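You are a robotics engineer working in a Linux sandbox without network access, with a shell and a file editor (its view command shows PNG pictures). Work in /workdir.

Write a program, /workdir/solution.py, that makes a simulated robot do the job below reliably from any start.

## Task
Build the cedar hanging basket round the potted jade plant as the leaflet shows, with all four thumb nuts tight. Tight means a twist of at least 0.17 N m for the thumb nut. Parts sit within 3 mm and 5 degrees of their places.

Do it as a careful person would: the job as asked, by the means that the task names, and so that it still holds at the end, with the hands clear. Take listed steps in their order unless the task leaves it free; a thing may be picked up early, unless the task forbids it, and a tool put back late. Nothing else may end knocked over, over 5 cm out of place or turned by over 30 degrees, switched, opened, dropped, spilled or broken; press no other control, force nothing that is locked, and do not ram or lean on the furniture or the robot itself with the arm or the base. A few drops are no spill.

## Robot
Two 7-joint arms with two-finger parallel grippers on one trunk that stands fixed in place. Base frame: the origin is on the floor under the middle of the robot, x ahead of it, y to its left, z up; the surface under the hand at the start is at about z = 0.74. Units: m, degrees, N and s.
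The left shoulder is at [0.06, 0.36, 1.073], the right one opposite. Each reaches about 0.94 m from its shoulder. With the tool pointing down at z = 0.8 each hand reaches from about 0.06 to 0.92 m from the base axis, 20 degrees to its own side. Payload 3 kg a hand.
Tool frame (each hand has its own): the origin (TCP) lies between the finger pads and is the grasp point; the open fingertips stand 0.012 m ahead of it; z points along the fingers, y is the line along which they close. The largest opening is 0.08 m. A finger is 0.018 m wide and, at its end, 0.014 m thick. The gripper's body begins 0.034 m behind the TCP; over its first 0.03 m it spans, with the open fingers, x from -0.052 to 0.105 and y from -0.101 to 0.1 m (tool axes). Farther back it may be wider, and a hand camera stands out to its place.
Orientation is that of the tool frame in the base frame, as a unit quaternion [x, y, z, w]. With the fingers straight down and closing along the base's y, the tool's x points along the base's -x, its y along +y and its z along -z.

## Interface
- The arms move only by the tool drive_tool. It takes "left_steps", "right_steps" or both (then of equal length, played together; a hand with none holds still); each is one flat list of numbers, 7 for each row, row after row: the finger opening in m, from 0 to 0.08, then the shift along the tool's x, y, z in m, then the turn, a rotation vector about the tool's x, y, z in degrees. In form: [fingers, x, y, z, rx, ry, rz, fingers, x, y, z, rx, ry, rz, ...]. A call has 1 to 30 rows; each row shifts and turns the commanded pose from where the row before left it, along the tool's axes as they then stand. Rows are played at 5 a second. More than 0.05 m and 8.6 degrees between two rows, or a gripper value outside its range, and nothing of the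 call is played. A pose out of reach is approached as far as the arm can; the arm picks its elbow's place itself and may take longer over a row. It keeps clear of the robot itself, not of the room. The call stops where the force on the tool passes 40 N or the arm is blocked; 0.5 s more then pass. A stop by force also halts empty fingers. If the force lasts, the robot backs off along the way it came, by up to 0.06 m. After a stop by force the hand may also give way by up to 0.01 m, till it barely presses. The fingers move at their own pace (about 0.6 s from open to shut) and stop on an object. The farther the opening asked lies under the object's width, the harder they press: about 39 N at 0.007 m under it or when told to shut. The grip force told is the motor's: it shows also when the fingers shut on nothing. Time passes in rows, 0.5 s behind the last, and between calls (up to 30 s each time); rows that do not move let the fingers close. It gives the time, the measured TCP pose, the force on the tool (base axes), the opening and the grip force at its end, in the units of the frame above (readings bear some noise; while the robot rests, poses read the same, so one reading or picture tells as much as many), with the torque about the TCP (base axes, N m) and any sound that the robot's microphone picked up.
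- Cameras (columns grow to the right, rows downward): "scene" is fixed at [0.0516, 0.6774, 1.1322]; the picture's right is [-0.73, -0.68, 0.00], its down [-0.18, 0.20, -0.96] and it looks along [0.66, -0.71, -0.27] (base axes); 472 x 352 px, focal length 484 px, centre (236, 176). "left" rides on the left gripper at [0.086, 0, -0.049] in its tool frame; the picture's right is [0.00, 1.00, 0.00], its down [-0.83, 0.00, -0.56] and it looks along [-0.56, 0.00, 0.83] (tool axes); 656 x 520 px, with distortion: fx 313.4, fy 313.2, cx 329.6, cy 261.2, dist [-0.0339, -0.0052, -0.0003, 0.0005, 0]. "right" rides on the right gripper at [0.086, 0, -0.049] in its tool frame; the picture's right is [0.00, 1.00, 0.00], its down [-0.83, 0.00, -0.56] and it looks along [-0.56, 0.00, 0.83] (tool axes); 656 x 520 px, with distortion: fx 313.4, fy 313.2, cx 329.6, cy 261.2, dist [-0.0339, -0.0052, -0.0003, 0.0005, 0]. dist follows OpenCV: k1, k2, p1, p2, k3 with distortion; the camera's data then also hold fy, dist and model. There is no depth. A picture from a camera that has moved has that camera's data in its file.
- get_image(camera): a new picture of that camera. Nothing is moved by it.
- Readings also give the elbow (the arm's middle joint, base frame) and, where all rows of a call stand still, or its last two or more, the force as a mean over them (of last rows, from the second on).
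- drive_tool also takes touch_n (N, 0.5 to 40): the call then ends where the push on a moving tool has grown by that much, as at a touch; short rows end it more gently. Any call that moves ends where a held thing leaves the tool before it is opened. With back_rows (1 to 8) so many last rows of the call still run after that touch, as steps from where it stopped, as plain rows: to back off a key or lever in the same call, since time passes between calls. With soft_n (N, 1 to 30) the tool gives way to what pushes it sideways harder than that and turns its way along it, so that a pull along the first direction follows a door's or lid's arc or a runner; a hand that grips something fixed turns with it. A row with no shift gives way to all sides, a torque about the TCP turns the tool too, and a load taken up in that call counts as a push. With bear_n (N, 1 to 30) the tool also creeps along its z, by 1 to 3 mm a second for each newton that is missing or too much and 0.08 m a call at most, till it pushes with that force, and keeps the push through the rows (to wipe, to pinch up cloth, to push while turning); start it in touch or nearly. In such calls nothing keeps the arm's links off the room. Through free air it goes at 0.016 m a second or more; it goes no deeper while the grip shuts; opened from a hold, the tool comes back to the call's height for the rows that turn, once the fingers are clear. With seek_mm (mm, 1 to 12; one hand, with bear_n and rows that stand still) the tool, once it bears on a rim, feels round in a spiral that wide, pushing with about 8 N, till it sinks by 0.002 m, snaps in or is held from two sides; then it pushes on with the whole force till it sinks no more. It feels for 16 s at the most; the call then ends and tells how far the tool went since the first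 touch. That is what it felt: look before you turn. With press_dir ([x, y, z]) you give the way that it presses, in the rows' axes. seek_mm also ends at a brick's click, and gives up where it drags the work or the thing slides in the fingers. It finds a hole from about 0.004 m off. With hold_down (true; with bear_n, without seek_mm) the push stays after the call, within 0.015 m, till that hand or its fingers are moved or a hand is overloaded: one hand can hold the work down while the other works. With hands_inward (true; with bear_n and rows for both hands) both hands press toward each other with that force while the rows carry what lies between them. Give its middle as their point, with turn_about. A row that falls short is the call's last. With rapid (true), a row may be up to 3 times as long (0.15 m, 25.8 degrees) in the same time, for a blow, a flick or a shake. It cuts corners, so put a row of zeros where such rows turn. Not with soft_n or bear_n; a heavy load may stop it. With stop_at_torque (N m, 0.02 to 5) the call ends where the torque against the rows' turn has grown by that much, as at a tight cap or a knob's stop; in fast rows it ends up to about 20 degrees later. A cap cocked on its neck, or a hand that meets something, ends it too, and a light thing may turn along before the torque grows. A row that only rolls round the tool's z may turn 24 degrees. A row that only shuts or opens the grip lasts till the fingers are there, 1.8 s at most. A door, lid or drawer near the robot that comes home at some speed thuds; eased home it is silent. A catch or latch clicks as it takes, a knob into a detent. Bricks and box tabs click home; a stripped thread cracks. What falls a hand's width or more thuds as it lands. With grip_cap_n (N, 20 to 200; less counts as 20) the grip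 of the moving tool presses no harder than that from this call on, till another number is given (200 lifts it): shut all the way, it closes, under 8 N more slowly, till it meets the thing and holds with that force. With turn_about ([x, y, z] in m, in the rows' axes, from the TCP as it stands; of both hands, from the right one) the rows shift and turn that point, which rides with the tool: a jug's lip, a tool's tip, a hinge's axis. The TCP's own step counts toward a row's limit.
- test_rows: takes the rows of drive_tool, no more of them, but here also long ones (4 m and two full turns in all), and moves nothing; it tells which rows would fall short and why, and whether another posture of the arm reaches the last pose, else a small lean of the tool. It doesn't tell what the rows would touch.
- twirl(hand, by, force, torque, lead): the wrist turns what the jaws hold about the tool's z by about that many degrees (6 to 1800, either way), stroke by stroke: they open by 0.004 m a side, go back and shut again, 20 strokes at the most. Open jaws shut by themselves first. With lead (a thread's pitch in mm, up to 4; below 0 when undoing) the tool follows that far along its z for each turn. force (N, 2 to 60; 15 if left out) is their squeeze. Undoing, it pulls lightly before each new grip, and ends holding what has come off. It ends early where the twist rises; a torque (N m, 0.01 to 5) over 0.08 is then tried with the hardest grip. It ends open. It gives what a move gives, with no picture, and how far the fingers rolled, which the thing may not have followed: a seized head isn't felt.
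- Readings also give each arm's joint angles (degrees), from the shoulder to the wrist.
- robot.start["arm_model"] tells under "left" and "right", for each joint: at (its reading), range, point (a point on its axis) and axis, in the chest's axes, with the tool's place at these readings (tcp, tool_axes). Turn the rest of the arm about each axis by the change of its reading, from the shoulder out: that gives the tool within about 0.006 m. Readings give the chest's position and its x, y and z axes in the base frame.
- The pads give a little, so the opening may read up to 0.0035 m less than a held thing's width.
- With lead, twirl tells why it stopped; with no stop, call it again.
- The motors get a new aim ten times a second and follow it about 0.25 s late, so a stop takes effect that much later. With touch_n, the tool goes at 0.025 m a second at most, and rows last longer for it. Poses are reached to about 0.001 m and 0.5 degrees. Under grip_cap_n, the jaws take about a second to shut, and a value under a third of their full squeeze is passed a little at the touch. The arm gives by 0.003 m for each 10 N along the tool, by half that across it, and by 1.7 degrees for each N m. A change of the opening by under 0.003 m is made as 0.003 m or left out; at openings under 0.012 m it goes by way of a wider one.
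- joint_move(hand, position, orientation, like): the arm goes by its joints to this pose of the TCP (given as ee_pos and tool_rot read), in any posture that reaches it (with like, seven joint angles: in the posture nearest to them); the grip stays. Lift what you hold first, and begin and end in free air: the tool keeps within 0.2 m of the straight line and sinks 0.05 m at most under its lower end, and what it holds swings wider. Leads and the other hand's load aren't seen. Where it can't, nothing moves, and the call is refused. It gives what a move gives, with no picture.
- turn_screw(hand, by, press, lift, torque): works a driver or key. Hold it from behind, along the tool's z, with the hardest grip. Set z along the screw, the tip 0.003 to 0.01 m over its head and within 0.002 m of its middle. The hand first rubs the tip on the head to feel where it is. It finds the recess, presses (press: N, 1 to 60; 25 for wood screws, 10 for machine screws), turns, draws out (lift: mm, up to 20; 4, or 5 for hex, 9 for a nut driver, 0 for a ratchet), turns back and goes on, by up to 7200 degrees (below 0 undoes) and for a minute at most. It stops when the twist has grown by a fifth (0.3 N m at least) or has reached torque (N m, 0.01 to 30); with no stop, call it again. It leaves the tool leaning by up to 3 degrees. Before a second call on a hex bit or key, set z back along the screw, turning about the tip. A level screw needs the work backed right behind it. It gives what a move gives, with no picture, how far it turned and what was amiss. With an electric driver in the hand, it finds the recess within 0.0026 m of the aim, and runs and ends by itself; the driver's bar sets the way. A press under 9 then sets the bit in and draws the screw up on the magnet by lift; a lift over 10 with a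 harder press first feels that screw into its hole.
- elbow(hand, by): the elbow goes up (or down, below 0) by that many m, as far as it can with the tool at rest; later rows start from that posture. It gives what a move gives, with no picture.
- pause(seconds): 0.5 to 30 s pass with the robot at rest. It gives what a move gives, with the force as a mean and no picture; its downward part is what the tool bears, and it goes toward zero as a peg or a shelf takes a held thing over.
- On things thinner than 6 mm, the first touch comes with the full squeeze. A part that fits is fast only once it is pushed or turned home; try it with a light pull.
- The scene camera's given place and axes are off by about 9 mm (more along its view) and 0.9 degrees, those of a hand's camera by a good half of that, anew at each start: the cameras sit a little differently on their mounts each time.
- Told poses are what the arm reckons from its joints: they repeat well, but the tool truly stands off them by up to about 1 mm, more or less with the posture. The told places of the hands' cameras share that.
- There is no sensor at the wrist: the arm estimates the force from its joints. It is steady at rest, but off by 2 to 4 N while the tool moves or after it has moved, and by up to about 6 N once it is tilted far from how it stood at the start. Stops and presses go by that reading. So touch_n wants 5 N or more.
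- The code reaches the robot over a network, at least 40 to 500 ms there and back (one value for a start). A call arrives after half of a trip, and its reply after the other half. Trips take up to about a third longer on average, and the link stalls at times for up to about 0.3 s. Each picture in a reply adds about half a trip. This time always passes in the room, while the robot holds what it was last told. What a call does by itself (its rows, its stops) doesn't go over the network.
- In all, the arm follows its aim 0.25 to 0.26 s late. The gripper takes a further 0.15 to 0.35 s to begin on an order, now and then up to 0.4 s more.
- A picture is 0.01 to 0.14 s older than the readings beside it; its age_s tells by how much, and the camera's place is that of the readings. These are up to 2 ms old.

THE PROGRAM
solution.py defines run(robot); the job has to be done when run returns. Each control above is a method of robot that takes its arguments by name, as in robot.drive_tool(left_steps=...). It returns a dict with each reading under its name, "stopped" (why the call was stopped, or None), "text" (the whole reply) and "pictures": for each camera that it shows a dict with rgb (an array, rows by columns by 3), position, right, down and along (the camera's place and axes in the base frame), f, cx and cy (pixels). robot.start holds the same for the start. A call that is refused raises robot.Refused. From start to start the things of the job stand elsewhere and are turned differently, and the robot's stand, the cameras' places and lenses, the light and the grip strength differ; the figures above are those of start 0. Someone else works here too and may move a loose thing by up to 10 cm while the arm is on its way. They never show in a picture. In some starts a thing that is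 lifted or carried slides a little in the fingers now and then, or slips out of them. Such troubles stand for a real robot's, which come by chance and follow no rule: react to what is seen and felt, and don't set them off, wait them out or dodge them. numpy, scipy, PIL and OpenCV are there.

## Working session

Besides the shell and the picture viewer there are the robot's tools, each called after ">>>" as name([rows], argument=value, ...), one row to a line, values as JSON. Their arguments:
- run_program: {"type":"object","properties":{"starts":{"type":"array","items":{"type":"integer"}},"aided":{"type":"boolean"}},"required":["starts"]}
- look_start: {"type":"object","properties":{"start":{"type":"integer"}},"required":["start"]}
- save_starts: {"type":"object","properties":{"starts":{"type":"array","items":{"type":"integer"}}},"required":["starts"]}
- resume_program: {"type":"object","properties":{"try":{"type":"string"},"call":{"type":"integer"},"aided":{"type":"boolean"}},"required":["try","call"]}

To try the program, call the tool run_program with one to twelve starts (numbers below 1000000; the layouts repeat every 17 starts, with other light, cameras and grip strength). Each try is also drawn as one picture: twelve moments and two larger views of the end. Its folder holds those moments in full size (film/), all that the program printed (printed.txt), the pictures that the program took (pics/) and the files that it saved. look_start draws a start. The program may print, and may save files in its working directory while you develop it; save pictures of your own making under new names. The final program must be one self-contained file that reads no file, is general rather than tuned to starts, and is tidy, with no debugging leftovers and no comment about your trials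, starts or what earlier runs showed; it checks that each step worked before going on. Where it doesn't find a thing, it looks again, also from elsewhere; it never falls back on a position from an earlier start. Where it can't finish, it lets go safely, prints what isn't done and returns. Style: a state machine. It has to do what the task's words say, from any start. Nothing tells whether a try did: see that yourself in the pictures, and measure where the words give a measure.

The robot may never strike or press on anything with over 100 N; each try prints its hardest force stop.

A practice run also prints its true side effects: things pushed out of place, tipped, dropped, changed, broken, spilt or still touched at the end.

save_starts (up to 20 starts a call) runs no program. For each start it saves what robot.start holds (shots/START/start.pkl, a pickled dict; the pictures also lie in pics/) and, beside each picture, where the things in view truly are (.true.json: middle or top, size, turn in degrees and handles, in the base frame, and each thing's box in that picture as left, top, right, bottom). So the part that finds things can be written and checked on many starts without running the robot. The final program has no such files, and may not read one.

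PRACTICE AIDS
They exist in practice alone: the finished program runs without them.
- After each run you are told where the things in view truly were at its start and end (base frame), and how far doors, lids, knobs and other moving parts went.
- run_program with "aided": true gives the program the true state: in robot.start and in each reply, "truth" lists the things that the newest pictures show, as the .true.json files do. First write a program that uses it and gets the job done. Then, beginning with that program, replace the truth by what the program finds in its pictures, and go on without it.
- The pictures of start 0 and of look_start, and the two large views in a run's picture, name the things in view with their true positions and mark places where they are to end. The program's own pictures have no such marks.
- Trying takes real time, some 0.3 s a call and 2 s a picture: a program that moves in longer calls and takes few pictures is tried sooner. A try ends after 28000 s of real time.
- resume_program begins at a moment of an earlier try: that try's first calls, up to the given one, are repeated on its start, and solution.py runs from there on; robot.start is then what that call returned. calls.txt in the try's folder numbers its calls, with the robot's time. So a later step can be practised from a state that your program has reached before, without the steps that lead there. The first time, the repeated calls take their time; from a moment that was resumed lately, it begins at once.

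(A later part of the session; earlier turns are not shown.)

```bash
cd /workdir; cat src/30_skills.py
```

```text
# ---------------------------------------------------------------- handling things

IN_HAND = {SLAT: (0.003, 0.0004, 0.002, 1.0, 4.0, 1.0), PLANT: (0.002, 0.001, 0.002, 3.0, 0.7, 0),
           HANGER: (0.002, 0.0004, 0.002, 1.5, 4.0, 2.0), NUT: (0.0007, 0.0003, 0.0015, 0.5, 3.0, 0)}
# The points of a part that lead the way onto the rods or into the ring, and how well they have to be lined up.
LEADS = {SLAT: (np.array([[-ROD_OFFSET, 0, -0.01], [ROD_OFFSET, 0, -0.01]]), 0.0011), PLANT: (np.zeros((1, 3)), 0.0012),
         HANGER: (CORNERS, 0.0011), NUT: (np.array([[0, 0, -0.008]]), 0.0007)}
THREAD_TURN = 6 * 360                 # a nut meets its seat after about so many degrees
FULL_TWIST = 0.36                     # N m; about all that the pads can pass on to a nut
PROOF_TWIST = 0.22                    # N m; a nut that bears this is tight
GENTLE_SHUT = (0.029, 0.0255, 0.0)    # openings; shutting on a nut at one go would jolt the plant out of its place
CREEP = np.array([0, -0.0007, 0])     # so far the plant creeps in its ring while the nuts are tightened


class Hands:
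    """What the hands do. Each skill checks its result and raises Trouble if it is not as it should be."""

    def __init__(self, world):
        self.world = world
        self.lay = None               # how the thing that was taken last lay before

    # ------------------------------------------------------------ going and looking

    def follow_route(self, arm, tool):
        *corners, tool = self.world.route(arm, tool)
        arm.cruise(*corners)
        if corners[-1].gap(tool)[0] > 0.001:
            arm.cruise(tool)

    def park(self, arm):
        if arm.pose.gap(arm.parking)[0] > 0.02:
            self.follow_route(arm, arm.parking)

    def travel(self, arm, tool):
        for other in self.world.arms:
            if other is not arm:
                self.park(other)
        self.follow_route(arm, tool)

    def locate(self, thing, views, give=STANDING, material=None):
        """Fits a thing to the views, in the end only by one material, if given. The last view must not belie it."""
        before, scene = thing.pose, self.world.standing
        share, count = fit(thing, views[-1:], scene, give, (0.008, 0.004, 0.002), riders=thing.slats(scene))
        if share < 0.4 or count < thing.shape.fewest:
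            thing.pose = before
            if count >= thing.shape.fewest or len(views) == 1 and share < 0.4:
                raise Trouble("the %s is not where it should be" % thing.shape.name)
        fit(thing, views, scene, give, (0.003, 0.0015), material)

    def recognise(self, part, view):
        """Finds out from a close view where and which way up a loose part lies."""
        if not Finder([view], self.world.level).recognise(part, self.world.standing, 0.45):
            raise Trouble("the %s is not where it should be" % part.shape.name)

    def measure_load(self, arm, view):
        """Fits the load's pose in the hand anew. Returns how far it has sunk in the fingers, or None if it is not seen."""
        load, before, trials, reaches = arm.load, arm.load.pose, [], (0.008, 0.004, 0.002, 0.0015)
        for sag in (0.0, 0.008, 0.016):
            load.pose = before.raised(-sag)
            share, count = fit(load, [view], self.world.standing, IN_HAND[load.shape], reaches, frame=view.tool)
            hidden = load.shape.tall and not sag and count < load.shape.fewest      # then only the fingers can tell
            trials.append(Trial(1.0, before) if hidden else Trial(share - 10 * sag, load.pose))
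        best = max(trials, key=lambda trial: trial.share)
        load.pose = best.pose if best.share > 0.35 else before
        view.held = [Thing(load.shape, load.pose)]
        return arm.pose.p[2] - (best.pose @ before.inverse())(arm.pose.p)[2] if best.share > 0.35 else None

    def watch(self, arm):
        """A picture that shows the load still well in the hand."""
        view = arm.look()
        sunk = self.measure_load(arm, view)
        if sunk is None or sunk > 0.006:
            raise Trouble("the %s has slid in the hand" % arm.load.shape.name)
        return view

    # ------------------------------------------------------------ taking and letting go

    def reach_for(self, move):
        """Brings the open fingers down to their grip, by eye."""
        arm, thing, grip = move.arm, move.thing, move.grip
        arm.opening, planned = grip.opening, thing.pose
        self.world.attempts.append((arm, grip, planned.p))
        self.travel(arm, (planned @ grip.pose).raised(HOVER))
        views = [arm.look()]
        if thing.loose and grip.use is not Use.RAKE:
            self.recognise(thing, views[0])
            if np.any(np.array(planned.gap(thing.pose)) > (0.015, 12)):
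                raise Surprise("the %s lies otherwise than was thought" % thing.shape.name)
        give = ANYHOW if thing.upright and thing.pose.tilt > 1 or self.world.perched(thing) else STANDING
        self.locate(thing, views, give)
        for _ in range(2):
            room, tool = self.world.room(thing), thing.pose @ grip.pose
            tool = tool.raised(max(-0.0005 - room.gaps(hand_hulls(tool, grip.opening))[-1], 0))       # not into the table
            if not room.clear(approach_hulls(arm, tool.raised(0.001), grip.opening), -0.0015):
                raise Trouble("the way to the %s is not free" % thing.shape.name)
            way = [tool.shifted(0.035 * unit(UP - tool.R[2, 1] * tool.R[:, 1])), tool] if len(views) == 1 else [tool]
            if not arm.move(*way, step=0.005, rest=3, touch_n=9):
                raise Trouble("the hand met something on its way to the %s" % thing.shape.name)
            arm.aim = arm.pose
            views.append(arm.look())
            self.locate(thing, views, give)
            if np.all(np.array(arm.pose.gap(thing.pose @ grip.pose)) < (0.0025, 2.0)):
                break

    def grasp(self, arm, width, openings=(0.0, 0.0)):
        arm.play(openings)
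        if abs(arm.width - width) > 0.003:
            raise Trouble("the fingers did not close on what they should")

    def take(self, move):
        arm, thing = move.arm, move.thing
        self.reach_for(move)
        nominal = move.grip.pose.inverse()
        place = nominal.shifted(((arm.pose.inverse() @ thing.pose).p - nominal.p) * (1, 0, 1))
        self.grasp(arm, move.grip.width)
        self.lay = thing.pose
        arm.load, thing.base, thing.place = thing, arm, place
        arm.go(arm.aim.raised(thing.shape.lift), step=0.005)
        self.watch(arm)

    def let_go(self, arm, opening):
        """Opens the fingers and draws the hand back up."""
        if arm.load:
            arm.load.rest_on(None)
            arm.load = None
        arm.play([opening, opening] + arm.chain.path(arm.aim, arm.aim.raised(0.02), 0.01))
        arm.go(arm.chain.within(arm.aim.raised(HOVER - 0.02)))

    def tool_for(self, arm, pose):
        """The tool's pose that puts the load at a pose."""
        return pose @ arm.load.place.inverse()

    def set_down(self, arm, goal, opening):
        thing = arm.load
        self.travel(arm, self.tool_for(arm, goal.raised(thing.shape.lift)))
        if self.measure_load(arm, arm.look()) is not None:
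            arm.go(self.tool_for(arm, goal.raised(0.006)), step=0.015)
        arm.move(arm.aim.raised(goal.p[2] - thing.pose.p[2] - 0.001), step=0.002, rest=1, touch_n=6)
        if thing.shape is PLANT and goal.tilt > 10:       # the pot leans on the hand, and comes to stand as that backs away
            thing.rest_on(None)
            arm.jaws(OPEN)
            arm.move(*(backed(arm.aim, by).raised(-0.008) for by in (0.015, BACKING)), step=0.003, touch_n=12)
        self.let_go(arm, opening)
        thing.pose = self.world.landing(thing.shape, Pose(thing.pose.p, goal.R))
        self.recognise(thing, arm.look())

    # ------------------------------------------------------------ moving things on the table

    def perform(self, move):
        """Carries out a move that prepares the building."""
        if move.grip.use in (Use.SLIDE, Use.TUG):
            self.slide(move)
        elif move.grip.use is Use.RAKE:
            self.rake(move)
        else:
            self.take(move)
            self.set_down(move.arm, move.goal, move.grip.opening)

    def slide(self, move):
        arm, floor = move.arm, move.thing
        self.reach_for(move)
        self.grasp(arm, move.grip.width)
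        hold = floor.pose.inverse() @ arm.aim
        way = [pose @ hold for pose in (self.world.sweep(move.goal) if move.grip.use is Use.SLIDE else (floor.pose, move.goal))]
        arrived = arm.play([pose for a, b in zip(way, way[1:]) for pose in arm.chain.path(a, b, 0.016, 4.0)] + way[-1:] * 2)
        floor.pose = flat_pose(*(arm.pose @ hold.inverse()).p[:2], self.world.level, (arm.pose @ hold.inverse()).yaw)
        self.let_go(arm, move.grip.opening)
        self.locate(floor, [arm.look()])
        if not arrived:
            raise Trouble("the basket stuck on its way")
        self.world.goal = None

    def rake(self, move):
        """Draws a slat nearer. The hand leaves by the way it came, since the wrist may be bent back there."""
        arm, slat = move.arm, move.thing
        shift = at_height(move.goal.p - slat.pose.p, 0)
        self.reach_for(move)
        start = arm.aim
        arm.move(start.shifted(shift), step=0.005, rest=1, touch_n=15)
        slat.pose, pivot = slat.pose.shifted(shift - 0.003 * unit(shift)), Pose(arm.pose.p)
        arm.go(start, start.raised(HOVER), start.raised(HOVER).shifted(shift), step=0.015)
        view = arm.look()
        arm.go(start.raised(HOVER))
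        poses = [pivot @ flat_pose(0, 0, 0, turn) @ pivot.inverse() @ slat.pose for turn in range(-30, 31, 5)]
        if not Finder([view], self.world.level).place(slat, poses, self.world.standing, 0.45):
            raise Trouble("the slat is not where it should be")

    # ------------------------------------------------------------ building parts in

    def line_up(self, arm, seat):
        """Brings the load to just above the rods' tips, over its seat (a pose in the floor's frame).

        Returns the level shift that is still to be made on the way down.
        """
        load, floor = arm.load, self.world.floor
        leads, tolerance = LEADS[load.shape]
        entry = seat.raised(ROD_TOP - seat.p[2] - load.shape.low[2])
        self.travel(arm, self.world.outlook(arm, self.tool_for(arm, (floor.pose @ entry).raised(0.015))))
        views = []
        for attempt in range(5):
            if attempt:
                tool = self.tool_for(arm, self.corrected(load, (floor.pose @ entry).raised(0.004)))
                arm.go(tool.raised(0.01), tool, step=0.02)
            views = views[:1] + [self.watch(arm)]
            self.locate(floor, views, KNOWN, "steel" if load.shape is NUT else None)
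            misses = ((floor.pose @ entry)(leads) - load.pose(leads)) * (1, 1, 0)
            if attempt and np.linalg.norm(misses, axis=1).max() < tolerance:
                break
        return 0.6 * misses.mean(0)

    @staticmethod
    def corrected(load, goal):
        """The goal, but with as much of the load's present turn as is too small for the wrist to set right."""
        twist = load.pose.twist_to(goal)
        twist[3:5] *= np.degrees(np.linalg.norm(twist[3:5])) > 0.8
        twist[5] *= load.shape is not NUT and abs(np.degrees(twist[5])) > 0.25
        return load.pose.nudged(twist)

    def enter(self, arm, seat):
        """Lines the load up and lowers it past the rods' tips. If it catches, lifts it again and returns False."""
        miss = self.line_up(arm, seat)
        held, start = arm.load.place, arm.aim
        free = arm.move(start.shifted(miss - 0.014 * UP), step=0.002, rest=3, touch_n=9)
        self.watch(arm)
        if free and held.gap(arm.load.place)[1] < 2.0:
            return True
        arm.go(start.raised(0.01), step=0.005)
        return False

    def lower(self, arm, goal, wiggle):
        """Lowers the load into its seat; with a wiggle, after lifting and turning it a little. False if it sticks."""
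        part = arm.load
        if wiggle:
            arm.move(arm.aim.raised(0.005), step=0.002, rest=3)
            self.watch(arm)
            arm.move(self.tool_for(arm, Pose(at_height(goal.p, part.pose.p[2] + 0.002), spin("z", wiggle) @ goal.R)), rest=2)
        for above, step in ((0.004, 0.005), (-0.001, 0.002)):
            drop = goal.p[2] + above - part.pose.p[2]
            if drop < 0 and not arm.move(arm.aim.raised(drop), step=step, rest=2, touch_n=9):
                break
        return part.pose.p[2] - goal.p[2] < 0.005

    def build_in(self, move):
        """Takes a slat, the plant or the hanger and lowers it into its seat."""
        arm, part, floor = move.arm, move.thing, self.world.floor
        seat = floor.pose.inverse() @ (move.goal.shifted(-CREEP) if part.shape is PLANT else move.goal)
        self.take(move)
        if not any(self.enter(arm, seat) for _ in range(3)):
            raise Trouble("the %s catches on its way in" % part.shape.name)
        if not any(self.lower(arm, floor.pose @ seat, wiggle) for wiggle in (0, 0.5, -0.5)):
            raise Trouble("the %s sticks above its seat" % part.shape.name)
        hold = part.place.inverse()
        self.let_go(arm, move.grip.opening)
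        part.pose = flat_pose(*part.pose.p[:2], (floor.pose @ seat).p[2], part.pose.yaw)
        self.inspect(arm, part)
        if part.shape is PLANT:
            self.centre(move._replace(grip=move.grip._replace(pose=Pose(move.grip.pose.p, hold.R))), seat)
        if not self.world.settle(part):
            raise Trouble("the %s does not sit in its seat" % part.shape.name)

    def inspect(self, arm, part):
        """Measures the basket and a part that was just put into it, in one picture."""
        view = arm.look()
        self.locate(self.world.floor, [view], KNOWN)
        self.locate(part, [view], KNOWN if part.shape is PLANT else SEATED)

    def measure_leaves(self, arm, plant):
        """Measures the plant's yaw in a picture from right above it."""
        ways = [tool_axes(arm.pose.yaw + 180 + turn, 20) for turn in sorted(range(-180, 180, 20), key=abs)]
        tools = [Pose(plant.pose.p + 0.34 * UP - axes @ arm.lens.mount.p, axes) for axes in ways]
        self.travel(arm, next(filter(arm.chain.reaches, tools), tools[0]))
        view = arm.look()
        offsets = np.arange(0.008, 0.027, 0.001)[:, None, None] * circle(UP, 180)
        yaw = leaf_yaw(offsets, view.sample("green", view.project(plant.pose.p + 0.13 * UP + offsets)))
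        plant.pose = Pose(plant.pose.p, spin("z", plant.pose.yaw + wrap(yaw - plant.pose.yaw, 180)))

    def centre(self, move, seat):
        """The ring leaves the pot more play than its place allows: this sets it right, by its trunk."""
        arm, plant, grip = move.arm, move.thing, move.grip
        lead = np.zeros(6)
        for attempt in range(4):
            self.measure_leaves(arm, plant)
            miss = plant.pose.twist_to(self.world.floor.pose @ seat) * (1, 1, 0, 0, 0, 1)
            if np.linalg.norm(miss[:2]) < 0.0013 and abs(np.degrees(miss[5])) < 2.5:
                break
            lead += 0.7 * miss * (attempt > 0)
            start, end = plant.pose @ grip.pose, plant.pose.nudged(miss + lead) @ grip.pose
            self.travel(arm, start.raised(HOVER))
            arm.go(start, step=0.01)
            self.grasp(arm, grip.width)
            arm.move(start.raised(0.004), end.raised(0.004), end, step=0.002, turn=2.0, rest=2, touch_n=12)
            self.let_go(arm, grip.opening)
            plant.pose = plant.pose.nudged(miss)
            self.inspect(arm, plant)

    def start_nut(self, move):
        """Takes a nut and sets it on its rod."""
        arm, nut, floor = move.arm, move.thing, self.world.floor
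        seat = floor.pose.inverse() @ move.goal
        self.take(move)
        miss = self.line_up(arm, seat)
        depth = (floor.pose @ seat).p[2] + THREAD_LENGTH - nut.pose.p[2]
        arm.move(arm.aim.shifted(at_height(miss, depth - 0.001)), step=0.0015, rest=2, touch_n=7)
        if nut.pose.p[2] - (floor.pose @ seat).p[2] > THREAD_LENGTH + 0.0025:
            arm.play([arm.aim] * 2, bear_n=8, seek_mm=3, press_dir=[float(v) for v in -UP @ arm.pose.R])
            arm.aim = arm.pose
        self.watch(arm)
        if nut.pose.p[2] - (floor.pose @ seat).p[2] > THREAD_LENGTH + 0.0025:
            raise Trouble("the nut did not go onto its rod")
        self.let_go(arm, move.grip.opening)
        self.inspect(arm, nut)
        if not self.world.settle(nut):
            raise Trouble("the nut does not sit on its rod")

    def off_middle(self, arm, nut):
        """The shift by which a nut stands aside between the open fingers."""
        view, across = arm.look(), arm.pose.R[:, 1]
        share = fit(nut, [view], self.world.standing, (0.002, 0.002, 0.002, 0, 0, 0), (0.003, 0.0015))[0]
        return (nut.pose.p - arm.pose.p) @ across * across * (share > 0.5)

    def tighten(self, nut):
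        """Turns a nut down, stroke by stroke, till it has stood the twist three times running."""
        world, seat = self.world, self.world.seat_of(nut)
        stroke = max(world.strokes(world.floor.pose, seat),
                     key=lambda s: min(s.width, 100) + s.pitch - s.arm.pose.gap(nut.pose)[0])
        if stroke.width < 30:
            raise Trouble("there is no room to turn the nut")
        arm = stroke.arm
        self.reach_for(Move(arm, nut, nut_grip(stroke.middle - nut.pose.yaw, stroke.pitch), nut.pose, []))
        axis, stray = at_height(nut.pose.p, world.level + seat.p[2]), np.zeros(3)

        def tool(yaw):
            return nut_grip(yaw, stroke.pitch).pose.shifted(axis + stray * (yaw - stroke.low) / stroke.width)

        turned, stood, unloaded = 0.0, 0, []
        while stood < 3:
            if turned > THREAD_TURN + 720:
                raise Trouble("the nut does not tighten")
            if not arm.play([NUT_OPENING] + arm.chain.path(arm.aim, tool(stroke.high)) + [tool(stroke.high)]):
                raise Trouble("the hand was stopped at the nut: %s" % arm.stopped)
            if len(unloaded) % 2:                             # fingers that shut off the middle shove the basket
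                stray = np.clip(stray + 0.5 * self.off_middle(arm, nut), -0.003, 0.003)
            self.grasp(arm, NUT_WIDTH, GENTLE_SHUT)
            unloaded.append(arm.torque[2])
            limit = (FULL_TWIST if turned < THREAD_TURN + 180 else PROOF_TWIST) + np.median(unloaded) - arm.torque[2]
            nearly_down = stood or turned + stroke.width > THREAD_TURN - 60
            width, pace = (min(stroke.width, 45), 2.5) if nearly_down else (stroke.width, 8.0)
            free = arm.move(tool(stroke.high - width), turn=pace, rest=1, stop_at_torque=float(max(limit, 0.1)))
            if not free and "torque" not in arm.stopped:
                raise Trouble("the hand was stopped at the nut: %s" % arm.stopped)
            turned += wrap(stroke.high - arm.pose.yaw - 180)
            stood = 0 if free else stood + 1
        self.let_go(arm, NUT_OPENING)
        nut.place = Pose(seat.p)
        self.inspect(arm, nut)
        above, nut.place = nut.place.p[2] - seat.p[2], Pose(seat.p)
        if above > 0.003:
            raise Trouble("the nut is stuck above its seat")
        world.tight.append(nut)

    def overview(self, arm):
        """A picture of the whole basket from an arm's side."""
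        floor = self.world.floor.pose
        yaw = bearing(floor.p - arm.chain.shoulder)
        self.travel(arm, Pose(floor.p - 0.05 * heading(yaw) + 0.37 * UP, tool_axes(yaw, 5)))
        return arm.look()

    # ------------------------------------------------------------ after trouble

    def free(self, arm):
        """Puts down what a hand still holds: on a free spot, or if that has failed, right where it is. Then raises the hand."""
        load, world = arm.load, self.world
        if load:
            arm.jaws(0.0)
            self.measure_load(arm, arm.look())
        if load and arm.width > 0.003 and not world.threaded(load):
            lay, self.lay = self.lay, None
            if lay:
                return self.put_away(arm, lay)
            arm.move(arm.aim.raised(world.level - load.cloud[:, 2].min()), step=0.005, rest=1, touch_n=6)
        if load or arm.pose.p[2] < world.level + 0.3:
            self.let_go(arm, min(max(arm.opening, arm.width + 0.008, 0.02), OPEN))

    def put_away(self, arm, lay):
        load, opening = arm.load, min(arm.width + 0.012, OPEN)
        room = self.world.room(load)
        for spot in self.world.spots(load, False, None if Thing(load.shape, lay).upright else lay.R):
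            if self.world.access(arm, self.tool_for(arm, spot.raised(0.003)), opening, room, 0.003) == []:
                arm.move(arm.aim.raised(0.02), step=0.005, rest=1)
                return self.set_down(arm, spot, opening)
        raise Trouble("there is no room to put the %s down" % load.shape.name)
```

```bash
cd /workdir; for d in runs/047_start* runs/048_start* runs/052_start*; do [ -f $d/log.txt ] && echo "$d: sticks $(grep -c 'sticks above' $d/log.txt) ; grip z: $(grep -E 'w 0.019[0-9] g' $d/log.txt | awk '{gsub(/[\[\]]/," "); if ($7<0.765) print $7"/"$11"/"$(NF-10)}' | sort | uniq | head -5 | tr '\n' ' ')"; done
```

```text
runs/047_start4006: sticks 0 ; grip z: 0.7555/15.0/g28 0.7559/14.9/g28 0.7559/15.0/g29 0.7562/15.4/g28 0.7563/14.7/g28 
runs/047_start4007: sticks 0 ; grip z: 0.7557/15.3/g44 0.7561/14.7/g44 0.7562/15.3/g44 0.7563/14.9/g44 0.7563/15.2/g44 
runs/047_start4008: sticks 0 ; grip z: 0.7559/14.6/g38 0.7561/14.6/g37 0.7563/14.8/g37 0.7563/15.0/g37 0.7565/14.9/g37 
runs/047_start4009: sticks 0 ; grip z: 0.7567/14.9/on 0.7568/14.6/g24 0.7569/15.0/g24 0.757/14.6/g24 0.7572/14.7/g24 
runs/047_start4010: sticks 0 ; grip z: 0.7552/15.2/g36 0.7555/15.0/g36 0.7557/15.1/g36 0.756/14.9/g36 0.7563/15.3/g36 
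runs/047_start4011: sticks 0 ; grip z: 0.7562/14.8/g22 0.757/15.1/g22 0.7571/14.9/g21 0.7571/15.0/g22 0.7572/15.0/g22 
runs/047_start4012: sticks 0 ; grip z: 0.7547/15.1/g33 0.7549/14.8/g33 0.7554/15.1/g33 0.7554/15.3/g33 0.7557/15.3/g33 
runs/047_start4013: sticks 0 ; grip z: 0.7558/15.2/g39 0.7564/14.9/g38 0.7564/14.9/g39 0.7566/15.0/g39 0.7566/15.1/g39 
runs/047_start4014: sticks 0 ; grip z: 0.7558/14.9/g42 0.7558/15.1/g42 0.7561/15.3/g42 0.7562/15.0/g42 0.7563/15.3/g42 
runs/047_start4017: sticks 0 ; grip z: 0.7558/15.0/g43 0.7562/29.8/g43 0.7563/14.9/g42 0.7564/15.0/g43 0.7564/15.0/g44 
runs/048_start5010: sticks 0 ; grip z: 0.755/15.0/g44 0.7556/14.9/g44 0.7558/14.6/g44 0.7559/14.9/g44 0.7559/15.1/g44 
runs/048_start5011: sticks 0 ; grip z: 0.7545/14.9/g22 0.7545/15.0/g22 0.7548/15.1/g22 0.7549/15.1/g22 0.755/15.0/g22 
runs/048_start5012: sticks 0 ; grip z: 0.7561/14.8/on 0.7562/14.7/g35 0.7563/14.9/g36 0.7564/15.0/g35 0.7564/15.1/g35 
runs/048_start5013: sticks 0 ; grip z: 0.7542/44.8/g32 0.7554/45.0/g31 0.7558/15.1/g32 0.7559/14.7/g32 0.7559/14.8/g32 
runs/048_start5014: sticks 0 ; grip z: 0.7549/15.0/g43 0.7555/15.0/g43 0.7558/15.0/g43 0.7559/14.7/g43 0.756/14.8/g43 
runs/052_start7001: sticks 0 ; grip z: 0.7562/15.1/g32 0.7563/15.1/g32 0.7564/15.0/g32 0.7564/15.2/g33 0.7566/14.9/g32 
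runs/052_start7002: sticks 0 ; grip z: 0.7563/14.9/g23 0.7563/15.1/g23 0.7564/15.0/g23 0.7565/15.0/g23 0.7566/15.0/g23 
runs/052_start7003: sticks 2 ; grip z: 0.7554/15.2/g25 0.7557/15.0/g25 0.7558/14.9/g25 0.7559/15.2/g25 0.756/15.0/g25 
runs/052_start7004: sticks 0 ; grip z: 0.7556/15.0/g29 0.7558/15.1/g29 0.7559/14.9/g29 0.7559/15.3/g29 0.756/15.1/on 
```

```bash
cd /workdir; cat src/[0-9]*.py > solution.py; cp solution.py /tmp/final.py; python3 -m py_compile solution.py && echo compiled; awk 'length>130' solution.py | wc -l; python3 /tmp/unused.py; grep -n -i -E "truth|open\(|pickle|imwrite|np\.load|np\.save|debug|start [0-9]|trial[s]? show|earlier run|FORCED" solution.py; grep -n "print(" solution.py; wc -l solution.py; rm -rf /tmp/src_053; cp -r src /tmp/src_053; sed -n 1,40p solution.py
```

```text
compiled
0
def survey
def check
def recover
130 0 0 55
771:def footprint(things, growth):
781:    own = footprint([part], 0)
784:    return all((own & footprint([other], 0)).sum() < 0.4 * own.sum() for other in like)
944:        wood = self.evidence(SLAT_SIDE - 0.001, "wood") * ~footprint([t for t in scene if t.shape is FLOOR], 0.004)
984:            known = footprint([thing for thing in scene if thing.cloud[:, 2].max() > self.level + z - 0.02], 0.01)
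1051:        own = footprint(things, 0.008)
1056:            leaves = (green > 0.75 * seen) & (seen > 2.5) & ~footprint([t for t in things if t.shape is PLANT], 0.05)
1720:        taken = ~self.free | kept | footprint([Thing(FLOOR, self.goal or self.floor.pose)], 0.11 if thing.shape.tall else 0.03)
1724:                taken = taken | footprint([other], 0.05 if wide else 0.028)
2004:        kept = footprint([Thing(FLOOR, pose) for pose in self.sweep(self.goal)], 0.015)
2488:                print("Trouble (%s): %s" % (state.value, trouble))
2596:            print("Not done:", lack)
2613 solution.py
"""Builds the cedar hanging basket round the potted jade plant.

The hands' cameras are calibrated on the holes in the parts, and each part is found by fitting its known form to the
pictures. The basket's floor is drawn within reach of both arms. Then come, in the leaflet's order, three layers of
slats, the plant, the hanger and the four thumb nuts. `Job` is the state machine, `World` plans and `Hands` act.
After any trouble the hands are freed, everything is looked for anew, and the work goes on from what is found.

Units are m, degrees, N and s; poses are in the robot's base frame unless it says otherwise.
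"""
import math
from collections import namedtuple
from enum import Enum
from functools import lru_cache
from itertools import islice, product

import cv2
import numpy as np
from scipy import ndimage
from scipy.optimize import least_squares
from scipy.sparse.csgraph import dijkstra
from scipy.spatial.transform import Rotation

HANDS = ("left", "right")
UP = np.array([0.0, 0.0, 1.0])
DOWN = np.diag([-1.0, 1.0, -1.0])     # tool axes: fingers down, camera on the robot's side
OPEN = 0.08


# ---------------------------------------------------------------- poses

def spin(axis, degrees):
    """Rotation matrix about the x, y or z axis."""
    c, s = np.cos(np.radians(degrees)), np.sin(np.radians(degrees))
    i, j = {"x": (1, 2), "y": (2, 0), "z": (0, 1)}[axis]
    R = np.eye(3)
    R[i, i], R[i, j], R[j, i], R[j, j] = c, -s, s, c
    return R


def rotation(vector):
```

>>> run_program(starts=[8003,8004,8005,8006,8007,8008,8009,8010,8011,8012])

```text
start 8003: the program ran to its end; ended at 1799 s after 897 calls; force stops 0; side effects: none; picture: runs/053_start8003/film.png
truly, at the start (base frame, m): basket floor middle [0.724, -0.097, 0.793], turned 88.0 degrees; cedar slat middle [0.461, 0.159, 0.75], turned -138.0 degrees; cedar slat middle [0.617, 0.169, 0.75], turned -94.0 degrees; cedar slat middle [0.675, 0.21, 0.75], turned -100.0 degrees; cedar slat middle [0.743, 0.158, 0.75], turned -90.0 degrees; cedar slat middle [0.791, 0.129, 0.75], turned -87.0 degrees; cedar slat middle [0.843, 0.122, 0.75], turned -90.0 degrees; potted jade plant middle [0.489, -0.395, 0.818], turned -113.0 degrees; basket hanger middle [0.747, -0.452, 0.862], turned 90.0 degrees; thumb nut middle [0.575, -0.104, 0.748], turned 52.0 degrees; thumb nut middle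 [0.447, -0.022, 0.748], turned -161.0 degrees; thumb nut middle [0.514, -0.158, 0.748], turned -90.0 degrees; thumb nut middle [0.652, -0.24, 0.748], turned 134.0 degrees; young elephant ear middle [0.59, 0.461, 0.872], turned 0.0 degrees; young money tree middle [0.705, 0.46, 0.856], turned 0.0 degrees; moss pole middle [0.645, 0.588, 0.857], turned -90.0 degrees
truly, at the end (base frame, m): basket floor middle [0.529, -0.077, 0.793], turned 86.0 degrees; cedar slat middle [0.45, -0.073, 0.782], turned -94.0 degrees; cedar slat middle [0.609, -0.083, 0.782], turned -93.0 degrees; cedar slat middle [0.534, 0.002, 0.802], turned 176.0 degrees; cedar slat middle [0.525, -0.157, 0.802], turned 176.0 degrees; cedar slat middle [0.61, -0.082, 0.822], turned -93.0 degrees; cedar slat middle [0.45, -0.072, 0.822], turned 87.0 degrees; potted jade plant middle [0.529, -0.077, 0.83], turned -93.0 degrees; basket hanger middle [0.53, -0.078, 0.953], turned 86.0 degrees; thumb nut middle [0.614, -0.002, 0.843], turned 5.0 degrees; thumb nut middle [0.455, 0.007, 0.843], turned -159.0 degrees; thumb nut middle [0.445, -0.152, 0.843], turned -138.0 degrees; thumb nut middle [0.604, -0.162, 0.843], turned 91.0 degrees; moss pole middle [0.645, 0.588, 0.857], turned -90.0 degrees; watering stake middle [0.585, 0.588, 0.808], turned -90.0 degrees; young elephant ear middle [0.59, 0.461, 0.872], turned 0.0 degrees

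start 8004: the program ran to its end; ended at 2657 s after 1265 calls; force stops 0; side effects: none; picture: runs/053_start8004/film.png
truly, at the start (base frame, m): basket floor middle [0.737, -0.086, 0.793], turned -88.0 degrees; cedar slat middle [0.42, 0.218, 0.75], turned -137.0 degrees; cedar slat middle [0.598, 0.002, 0.75], turned 91.0 degrees; cedar slat middle [0.681, 0.156, 0.75], turned -88.0 degrees; cedar slat middle [0.726, 0.22, 0.75], turned -89.0 degrees; cedar slat middle [0.779, 0.144, 0.75], turned -95.0 degrees; cedar slat middle [0.848, 0.142, 0.75], turned -87.0 degrees; potted jade plant middle [0.491, -0.201, 0.818], turned 76.0 degrees; basket hanger middle [0.768, -0.384, 0.862], turned -128.0 degrees; thumb nut middle [0.538, -0.062, 0.748], turned -152.0 degrees; thumb nut middle [0.502, -0.003, 0.748], turned 31.0 degrees; thumb nut middle [0.461, 0.059, 0.748], turned -81.0 degrees; thumb nut middle [0.454, 0.003, 0.748], turned 167.0 degrees; young elephant ear middle [0.59, 0.511, 0.872], turned 0.0 degrees; young money tree middle [0.705, 0.51, 0.856], turned 0.0 degrees; nursery pack middle [0.705, 0.52, 0.777], turned -90.0 degrees
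truly, at the end (base frame, m): basket floor middle [0.543, -0.099, 0.793], turned -93.0 degrees; cedar slat middle [0.623, -0.104, 0.782], turned -93.0 degrees; cedar slat middle [0.463, -0.095, 0.782], turned 87.0 degrees; cedar slat middle [0.548, -0.019, 0.802], turned -3.0 degrees; cedar slat middle [0.538, -0.178, 0.802], turned -3.0 degrees; cedar slat middle [0.464, -0.094, 0.822], turned 86.0 degrees; cedar slat middle [0.624, -0.104, 0.822], turned -93.0 degrees; potted jade plant middle [0.544, -0.098, 0.83], turned 87.0 degrees; basket hanger middle [0.543, -0.1, 0.953], turned -93.0 degrees; thumb nut middle [0.458, -0.174, 0.843], turned 159.0 degrees; thumb nut middle [0.618, -0.183, 0.843], turned -3.0 degrees; thumb nut middle [0.627, -0.024, 0.843], turned -126.0 degrees; thumb nut middle [0.468, -0.014, 0.843], turned 91.0 degrees; moss pole middle [0.645, 0.638, 0.857], turned -90.0 degrees; young elephant ear middle [0.59, 0.511, 0.872], turned 0.0 degrees; young money tree middle [0.705, 0.51, 0.856], turned 0.0 degrees
Trouble (bring the basket's floor within reach): the plant is not where it should be
Trouble (stack the slats): the left hand was stopped: stopped in row 10 (left hand): the held thing left the tool; the commanded pose is now the measured one
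Trouble (turn fallen parts the right way up): the left hand was stopped: stopped in row 17 (left hand): the held thing left the tool; the commanded pose is now the measured one
Trouble (stack the slats): the left hand was stopped: stopped in row 4 (left hand): the held thing left the tool; the commanded pose is now the measured one

start 8005: the program ran to its end; ended at 2388 s after 1218 calls; force stops 0; side effects: none; picture: runs/053_start8005/film.png
truly, at the start (base frame, m): basket floor middle [0.8, -0.18, 0.793], turned -90.0 degrees; cedar slat middle [0.619, 0.099, 0.75], turned -98.0 degrees; cedar slat middle [0.711, 0.086, 0.75], turned -87.0 degrees; cedar slat middle [0.483, -0.029, 0.75], turned 136.0 degrees; cedar slat middle [0.772, 0.118, 0.75], turned -92.0 degrees; cedar slat middle [0.836, 0.088, 0.75], turned -95.0 degrees; cedar slat middle [0.886, 0.085, 0.75], turned -91.0 degrees; potted jade plant middle [0.521, -0.238, 0.818], turned -47.0 degrees; basket hanger middle [0.792, -0.499, 0.862], turned 103.0 degrees; thumb nut middle [0.642, -0.13, 0.748], turned 27.0 degrees; thumb nut middle [0.696, -0.345, 0.748], turned 121.0 degrees; thumb nut middle [0.597, -0.393, 0.748], turned 103.0 degrees; thumb nut middle [0.635, -0.253, 0.748], turned -3.0 degrees; young elephant ear middle [0.64, 0.411, 0.872], turned 0.0 degrees
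truly, at the end (base frame, m): basket floor middle [0.545, 0.004, 0.793], turned -95.0 degrees; cedar slat middle [0.466, 0.012, 0.782], turned -95.0 degrees; cedar slat middle [0.625, -0.003, 0.782], turned -95.0 degrees; cedar slat middle [0.552, 0.083, 0.802], turned 175.0 degrees; cedar slat middle [0.538, -0.075, 0.802], turned 175.0 degrees; cedar slat middle [0.625, -0.003, 0.822], turned -95.0 degrees; cedar slat middle [0.465, 0.012, 0.822], turned -95.0 degrees; potted jade plant middle [0.546, 0.004, 0.83], turned -94.0 degrees; basket hanger middle [0.546, 0.003, 0.953], turned 85.0 degrees; thumb nut middle [0.632, 0.076, 0.843], turned 116.0 degrees; thumb nut middle [0.473, 0.091, 0.843], turned 47.0 degrees; thumb nut middle [0.458, -0.068, 0.843], turned 66.0 degrees; thumb nut middle [0.617, -0.083, 0.843], turned -36.0 degrees; young elephant ear middle [0.64, 0.411, 0.872], turned 0.0 degrees; cane block middle [0.665, 0.538, 0.759], turned -90.0 degrees; young money tree middle [0.755, 0.41, 0.856], turned 0.0 degrees
Trouble (stack the slats): the slat lies otherwise than was thought
Trouble (stack the slats): the slat is not where it should be
Trouble (turn fallen parts the right way up): the slat lies otherwise than was thought
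Trouble (put the nuts on and tighten them): the nut does not sit on its rod

start 8006: the program ran to its end; ended at 1971 s after 953 calls; force stops 0; side effects: none; picture: runs/053_start8006/film.png
truly, at the start (base frame, m): basket floor middle [0.756, -0.065, 0.793], turned -87.0 degrees; cedar slat middle [0.472, 0.238, 0.75], turned 38.0 degrees; cedar slat middle [0.621, 0.198, 0.75], turned -85.0 degrees; cedar slat middle [0.681, 0.212, 0.75], turned -96.0 degrees; cedar slat middle [0.731, 0.185, 0.75], turned -88.0 degrees; cedar slat middle [0.77, 0.294, 0.75], turned 92.0 degrees; cedar slat middle [0.844, 0.191, 0.75], turned -82.0 degrees; potted jade plant middle [0.46, -0.141, 0.818], turned -51.0 degrees; basket hanger middle [0.783, -0.342, 0.862], turned -176.0 degrees; thumb nut middle [0.596, -0.03, 0.748], turned 135.0 degrees; thumb nut middle [0.617, 0.028, 0.748], turned -106.0 degrees; thumb nut middle [0.524, -0.025, 0.748], turned -17.0 degrees; thumb nut middle [0.544, -0.251, 0.748], turned -113.0 degrees; young elephant ear middle [0.59, 0.511, 0.872], turned 0.0 degrees; young money tree middle [0.705, 0.51, 0.856], turned 0.0 degrees; nursery pack middle [0.705, 0.52, 0.777], turned -90.0 degrees
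truly, at the end (base frame, m): basket floor middle [0.55, -0.057, 0.793], turned -98.0 degrees; cedar slat middle [0.562, 0.022, 0.802], turned -8.0 degrees; cedar slat middle [0.471, -0.046, 0.782], turned -98.0 degrees; cedar slat middle [0.63, -0.068, 0.782], turned -99.0 degrees; cedar slat middle [0.539, -0.136, 0.802], turned 172.0 degrees; cedar slat middle [0.629, -0.069, 0.822], turned 82.0 degrees; cedar slat middle [0.472, -0.046, 0.822], turned 82.0 degrees; potted jade plant middle [0.55, -0.057, 0.83], turned -97.0 degrees; basket hanger middle [0.551, -0.058, 0.953], turned -98.0 degrees; thumb nut middle [0.483, 0.033, 0.843], turned 138.0 degrees; thumb nut middle [0.459, -0.125, 0.843], turned -142.0 degrees; thumb nut middle [0.641, 0.01, 0.843], turned -63.0 degrees; thumb nut middle [0.618, -0.148, 0.843], turned -142.0 degrees; young money tree middle [0.705, 0.51, 0.856], turned 0.0 degrees; nursery pack middle [0.705, 0.52, 0.777], turned -90.0 degrees; young monstera middle [0.819, 0.511, 0.861], turned 0.0 degrees
Trouble (put the nuts on and tighten them): the nut does not sit on its rod

start 8007: the program ran to its end; ended at 1093 s after 580 calls; force stops 1, the hardest at 40 N; side effects: none; picture: runs/053_start8007/film.png
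truly, at the start (base frame, m): basket floor middle [0.718, -0.114, 0.793], turned 3.0 degrees; cedar slat middle [0.529, 0.09, 0.75], turned -86.0 degrees; cedar slat middle [0.611, 0.162, 0.75], turned -102.0 degrees; cedar slat middle [0.678, 0.122, 0.75], turned -91.0 degrees; cedar slat middle [0.718, 0.131, 0.75], turned -89.0 degrees; cedar slat middle [0.767, 0.15, 0.75], turned -83.0 degrees; cedar slat middle [0.818, 0.152, 0.75], turned -89.0 degrees; potted jade plant middle [0.654, -0.299, 0.818], turned -93.0 degrees; basket hanger middle [0.881, -0.422, 0.862], turned -178.0 degrees; thumb nut middle [0.456, 0.113, 0.748], turned 46.0 degrees; thumb nut middle [0.582, -0.051, 0.748], turned -173.0 degrees; thumb nut middle [0.525, -0.182, 0.748], turned 112.0 degrees; thumb nut middle [0.536, -0.289, 0.748], turned 25.0 degrees; young elephant ear middle [0.59, 0.461, 0.872], turned 0.0 degrees; young money tree middle [0.705, 0.46, 0.856], turned 0.0 degrees
truly, at the end (base frame, m): basket floor middle [0.521, 0.142, 0.803], turned 5.0 degrees; cedar slat middle [0.527, 0.063, 0.791], turned -175.0 degrees; cedar slat middle [0.513, 0.222, 0.791], turned -175.0 degrees; cedar slat middle [0.678, 0.122, 0.75], turned -91.0 degrees; cedar slat middle [0.718, 0.131, 0.75], turned -89.0 degrees; cedar slat middle [0.601, 0.149, 0.804], turned -85.0 degrees; cedar slat middle [0.818, 0.152, 0.75], turned -89.0 degrees; potted jade plant middle [0.654, -0.299, 0.818], turned -93.0 degrees; basket hanger middle [0.881, -0.422, 0.862], turned -178.0 degrees; thumb nut middle [0.442, 0.115, 0.749], turned 47.0 degrees; thumb nut middle [0.42, 0.059, 0.748], turned -174.0 degrees; thumb nut middle [0.45, -0.27, 0.748], turned 113.0 degrees; thumb nut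 middle [0.536, -0.289, 0.748], turned 25.0 degrees; moss pole middle [0.645, 0.588, 0.857], turned -90.0 degrees; watering stake middle [0.585, 0.588, 0.808], turned -90.0 degrees; young elephant ear middle [0.59, 0.461, 0.872], turned 0.0 degrees
Trouble (stack the slats): the left hand was stopped: stopped in row 4 (left hand): the held thing left the tool; the commanded pose is now the measured one
Trouble (stack the slats): the slat sticks above its seat
Trouble (free the hands): the left hand was stopped: stopped in row 5 (left hand): the force on the tool passed its limit at 40 N (the readings are from after the stop); the commanded pose is now the measured one
Trouble (find the parts): not found: floor, slat, plant, hanger, nut
Trouble (find the parts): not found: floor, slat, plant, hanger, nut
Trouble (find the parts): not found: floor, slat, plant, hanger, nut
Trouble (find the parts): not found: floor, slat, plant, hanger, nut
Trouble (find the parts): not found: floor, slat, plant, hanger, nut
Not done: 4 x slat not built in
Not done: 1 x plant not built in
Not done: 1 x hanger not built in
Not done: 4 x nut not built in
Not done: 4 x nut not tight

start 8008: the program ran to its end; ended at 2280 s after 993 calls; force stops 0; side effects: none; picture: runs/053_start8008/film.png
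truly, at the start (base frame, m): basket floor middle [0.721, -0.157, 0.793], turned -85.0 degrees; cedar slat middle [0.463, 0.208, 0.75], turned 103.0 degrees; cedar slat middle [0.653, 0.098, 0.75], turned 95.0 degrees; cedar slat middle [0.457, -0.036, 0.75], turned 95.0 degrees; cedar slat middle [0.712, 0.136, 0.75], turned -86.0 degrees; cedar slat middle [0.759, 0.108, 0.75], turned 91.0 degrees; cedar slat middle [0.83, 0.168, 0.75], turned -89.0 degrees; potted jade plant middle [0.572, -0.443, 0.818], turned -15.0 degrees; basket hanger middle [0.852, -0.456, 0.862], turned -38.0 degrees; thumb nut middle [0.536, -0.237, 0.748], turned 29.0 degrees; thumb nut middle [0.559, 0.052, 0.748], turned -101.0 degrees; thumb nut middle [0.54, -0.117, 0.748], turned 115.0 degrees; thumb nut middle [0.561, -0.064, 0.748], turned 5.0 degrees; young elephant ear middle [0.59, 0.461, 0.872], turned 0.0 degrees; young money tree middle [0.705, 0.46, 0.856], turned 0.0 degrees; nursery pack middle [0.705, 0.47, 0.777], turned -90.0 degrees
truly, at the end (base frame, m): basket floor middle [0.549, -0.138, 0.793], turned -98.0 degrees; cedar slat middle [0.561, -0.059, 0.802], turned 172.0 degrees; cedar slat middle [0.628, -0.148, 0.782], turned 82.0 degrees; cedar slat middle [0.47, -0.126, 0.782], turned 82.0 degrees; cedar slat middle [0.538, -0.216, 0.802], turned 172.0 degrees; cedar slat middle [0.47, -0.126, 0.822], turned 82.0 degrees; cedar slat middle [0.628, -0.149, 0.822], turned -98.0 degrees; potted jade plant middle [0.55, -0.137, 0.83], turned -96.0 degrees; basket hanger middle [0.55, -0.139, 0.953], turned -98.0 degrees; thumb nut middle [0.617, -0.228, 0.843], turned 26.0 degrees; thumb nut middle [0.64, -0.07, 0.843], turned -145.0 degrees; thumb nut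 middle [0.458, -0.205, 0.843], turned 95.0 degrees; thumb nut middle [0.481, -0.047, 0.843], turned -4.0 degrees; moss pole middle [0.645, 0.588, 0.857], turned -90.0 degrees; watering stake middle [0.585, 0.588, 0.808], turned -90.0 degrees; young elephant ear middle [0.59, 0.461, 0.872], turned 0.0 degrees
Trouble (put the nuts on and tighten them): the nut does not sit on its rod
Trouble (put the nuts on and tighten them): the left hand was stopped: stopped in row 6 (left hand): the held thing left the tool; the commanded pose is now the measured one

start 8009: the program ran to its end; ended at 1774 s after 884 calls; force stops 0; side effects: none; picture: runs/053_start8009/film.png
truly, at the start (base frame, m): basket floor middle [0.75, -0.13, 0.793], turned -90.0 degrees; cedar slat middle [0.402, 0.013, 0.75], turned 8.0 degrees; cedar slat middle [0.617, 0.137, 0.75], turned -86.0 degrees; cedar slat middle [0.682, 0.102, 0.75], turned -95.0 degrees; cedar slat middle [0.731, 0.135, 0.75], turned -88.0 degrees; cedar slat middle [0.784, 0.122, 0.75], turned -97.0 degrees; cedar slat middle [0.839, 0.143, 0.75], turned -92.0 degrees; potted jade plant middle [0.606, -0.461, 0.818], turned -125.0 degrees; basket hanger middle [0.894, -0.456, 0.862], turned 18.0 degrees; thumb nut middle [0.597, -0.062, 0.748], turned -79.0 degrees; thumb nut middle [0.74, -0.343, 0.748], turned -21.0 degrees; thumb nut middle [0.622, 0.002, 0.748], turned -3.0 degrees; thumb nut middle [0.77, -0.281, 0.748], turned 43.0 degrees; young elephant ear middle [0.59, 0.461, 0.872], turned 0.0 degrees; young money tree middle [0.705, 0.46, 0.856], turned 0.0 degrees; nursery pack middle [0.705, 0.47, 0.777], turned -90.0 degrees
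truly, at the end (base frame, m): basket floor middle [0.528, -0.137, 0.793], turned -89.0 degrees; cedar slat middle [0.448, -0.139, 0.782], turned 91.0 degrees; cedar slat middle [0.528, -0.057, 0.802], turned -179.0 degrees; cedar slat middle [0.609, -0.136, 0.782], turned -89.0 degrees; cedar slat middle [0.531, -0.217, 0.802], turned -179.0 degrees; cedar slat middle [0.448, -0.138, 0.822], turned -89.0 degrees; cedar slat middle [0.609, -0.136, 0.822], turned 91.0 degrees; potted jade plant middle [0.529, -0.136, 0.83], turned -88.0 degrees; basket hanger middle [0.529, -0.138, 0.953], turned 91.0 degrees; thumb nut middle [0.447, -0.058, 0.843], turned -108.0 degrees; thumb nut middle [0.61, -0.215, 0.843], turned -20.0 degrees; thumb nut middle [0.607, -0.055, 0.843], turned 2.0 degrees; thumb nut middle [0.45, -0.218, 0.843], turned 15.0 degrees
Trouble (stack the slats): the slat is not where it should be

start 8010: the program ran to its end; ended at 2184 s after 952 calls; force stops 0; side effects: none; picture: runs/053_start8010/film.png
truly, at the start (base frame, m): basket floor middle [0.706, -0.125, 0.793], turned -96.0 degrees; cedar slat middle [0.478, 0.128, 0.75], turned 157.0 degrees; cedar slat middle [0.629, 0.177, 0.75], turned -94.0 degrees; cedar slat middle [0.688, 0.117, 0.75], turned -90.0 degrees; cedar slat middle [0.75, 0.132, 0.75], turned -91.0 degrees; cedar slat middle [0.793, 0.105, 0.75], turned 89.0 degrees; cedar slat middle [0.835, 0.127, 0.75], turned -89.0 degrees; potted jade plant middle [0.485, -0.338, 0.818], turned -8.0 degrees; basket hanger middle [0.776, -0.48, 0.862], turned -179.0 degrees; thumb nut middle [0.524, -0.087, 0.748], turned 22.0 degrees; thumb nut middle [0.791, -0.271, 0.748], turned -96.0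 degrees; thumb nut middle [0.829, -0.349, 0.748], turned 143.0 degrees; thumb nut middle [0.522, -0.205, 0.748], turned 18.0 degrees; young money tree middle [0.705, 0.46, 0.856], turned 0.0 degrees; nursery pack middle [0.705, 0.47, 0.777], turned -90.0 degrees; young monstera middle [0.819, 0.461, 0.861], turned 0.0 degrees
truly, at the end (base frame, m): basket floor middle [0.567, -0.116, 0.793], turned -99.0 degrees; cedar slat middle [0.646, -0.13, 0.782], turned 81.0 degrees; cedar slat middle [0.58, -0.038, 0.802], turned -9.0 degrees; cedar slat middle [0.488, -0.103, 0.782], turned -99.0 degrees; cedar slat middle [0.554, -0.195, 0.802], turned -10.0 degrees; cedar slat middle [0.488, -0.104, 0.822], turned 81.0 degrees; cedar slat middle [0.646, -0.129, 0.822], turned -99.0 degrees; potted jade plant middle [0.567, -0.115, 0.83], turned -97.0 degrees; basket hanger middle [0.568, -0.117, 0.953], turned -99.0 degrees; thumb nut middle [0.501, -0.024, 0.843], turned -15.0 degrees; thumb nut middle [0.633, -0.208, 0.843], turned -65.0 degrees; thumb nut middle [0.475, -0.182, 0.843], turned 123.0 degrees; thumb nut middle [0.659, -0.05, 0.843], turned -123.0 degrees; nursery pack middle [0.705, 0.47, 0.777], turned -90.0 degrees
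Trouble (put the nuts on and tighten them): the nut does not sit on its rod

start 8011: the program ran to its end; ended at 1847 s after 890 calls; force stops 0; side effects: none; picture: runs/053_start8011/film.png
truly, at the start (base frame, m): basket floor middle [0.721, -0.159, 0.793], turned -89.0 degrees; cedar slat middle [0.391, 0.066, 0.75], turned -92.0 degrees; cedar slat middle [0.511, 0.12, 0.75], turned 110.0 degrees; cedar slat middle [0.609, 0.091, 0.75], turned 89.0 degrees; cedar slat middle [0.715, 0.173, 0.75], turned -85.0 degrees; cedar slat middle [0.78, 0.155, 0.75], turned -82.0 degrees; cedar slat middle [0.835, 0.127, 0.75], turned -89.0 degrees; potted jade plant middle [0.596, -0.378, 0.818], turned 115.0 degrees; basket hanger middle [0.891, -0.41, 0.862], turned 166.0 degrees; thumb nut middle [0.583, -0.279, 0.748], turned 96.0 degrees; thumb nut middle [0.583, -0.196, 0.748], turned -65.0 degrees; thumb nut middle [0.495, -0.067, 0.748], turned 133.0 degrees; thumb nut middle [0.551, -0.031, 0.748], turned -62.0 degrees; young elephant ear middle [0.59, 0.461, 0.872], turned 0.0 degrees; leaflet middle [0.98, -0.003, 0.873], turned -88.0 degrees; young money tree middle [0.705, 0.46, 0.856], turned 0.0 degrees
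truly, at the end (base frame, m): basket floor middle [0.572, -0.114, 0.793], turned -92.0 degrees; cedar slat middle [0.493, -0.111, 0.782], turned -92.0 degrees; cedar slat middle [0.652, -0.117, 0.782], turned 88.0 degrees; cedar slat middle [0.576, -0.035, 0.802], turned -2.0 degrees; cedar slat middle [0.57, -0.194, 0.802], turned 178.0 degrees; cedar slat middle [0.493, -0.111, 0.822], turned -92.0 degrees; cedar slat middle [0.653, -0.117, 0.822], turned -92.0 degrees; potted jade plant middle [0.573, -0.114, 0.83], turned 88.0 degrees; basket hanger middle [0.572, -0.115, 0.953], turned 88.0 degrees; thumb nut middle [0.649, -0.197, 0.843], turned 71.0 degrees; thumb nut middle [0.489, -0.191, 0.843], turned -107.0 degrees; thumb nut middle [0.495, -0.031, 0.843], turned 145.0 degrees; thumb nut middle [0.655, -0.037, 0.843], turned -109.0 degrees; young elephant ear middle [0.59, 0.461, 0.872], turned 0.0 degrees; young money tree middle [0.705, 0.46, 0.856], turned 0.0 degrees; cane block middle [0.615, 0.588, 0.759], turned -90.0 degrees

start 8012: the program ran to its end; ended at 2123 s after 1075 calls; force stops 0; side effects: none; picture: runs/053_start8012/film.png
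truly, at the start (base frame, m): basket floor middle [0.71, -0.127, 0.793], turned -93.0 degrees; cedar slat middle [0.419, 0.006, 0.75], turned 47.0 degrees; cedar slat middle [0.567, 0.11, 0.75], turned -113.0 degrees; cedar slat middle [0.69, 0.106, 0.75], turned -92.0 degrees; cedar slat middle [0.731, 0.135, 0.75], turned -88.0 degrees; cedar slat middle [0.783, 0.174, 0.75], turned -83.0 degrees; cedar slat middle [0.837, 0.135, 0.75], turned -89.0 degrees; potted jade plant middle [0.579, -0.317, 0.818], turned -100.0 degrees; basket hanger middle [0.709, -0.502, 0.862], turned -88.0 degrees; thumb nut middle [0.542, -0.149, 0.748], turned -171.0 degrees; thumb nut middle [0.449, -0.112, 0.748], turned -143.0 degrees; thumb nut middle [0.692, -0.315, 0.748], turned -162.0 degrees; thumb nut middle [0.574, -0.212, 0.748], turned 18.0 degrees; young elephant ear middle [0.59, 0.461, 0.872], turned 0.0 degrees; young money tree middle [0.705, 0.46, 0.856], turned 0.0 degrees; nursery pack middle [0.705, 0.47, 0.777], turned -90.0 degrees
truly, at the end (base frame, m): basket floor middle [0.562, -0.136, 0.793], turned -100.0 degrees; cedar slat middle [0.483, -0.122, 0.782], turned 80.0 degrees; cedar slat middle [0.641, -0.15, 0.782], turned -100.0 degrees; cedar slat middle [0.548, -0.215, 0.802], turned 170.0 degrees; cedar slat middle [0.483, -0.122, 0.822], turned -99.0 degrees; cedar slat middle [0.576, -0.057, 0.802], turned -10.0 degrees; cedar slat middle [0.641, -0.149, 0.822], turned -99.0 degrees; potted jade plant middle [0.563, -0.135, 0.83], turned -98.0 degrees; basket hanger middle [0.562, -0.137, 0.953], turned -100.0 degrees; thumb nut middle [0.496, -0.044, 0.843], turned 147.0 degrees; thumb nut middle [0.469, -0.202, 0.843], turned 126.0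 degrees; thumb nut middle [0.627, -0.229, 0.843], turned 178.0 degrees; thumb nut middle [0.654, -0.071, 0.843], turned -96.0 degrees; moss pole middle [0.645, 0.588, 0.857], turned -90.0 degrees; watering stake middle [0.585, 0.588, 0.808], turned -90.0 degrees; young elephant ear middle [0.59, 0.461, 0.872], turned 0.0 degrees
Trouble (stack the slats): the left hand was stopped: stopped in row 6 (left hand): the held thing left the tool; the commanded pose is now the measured one
```

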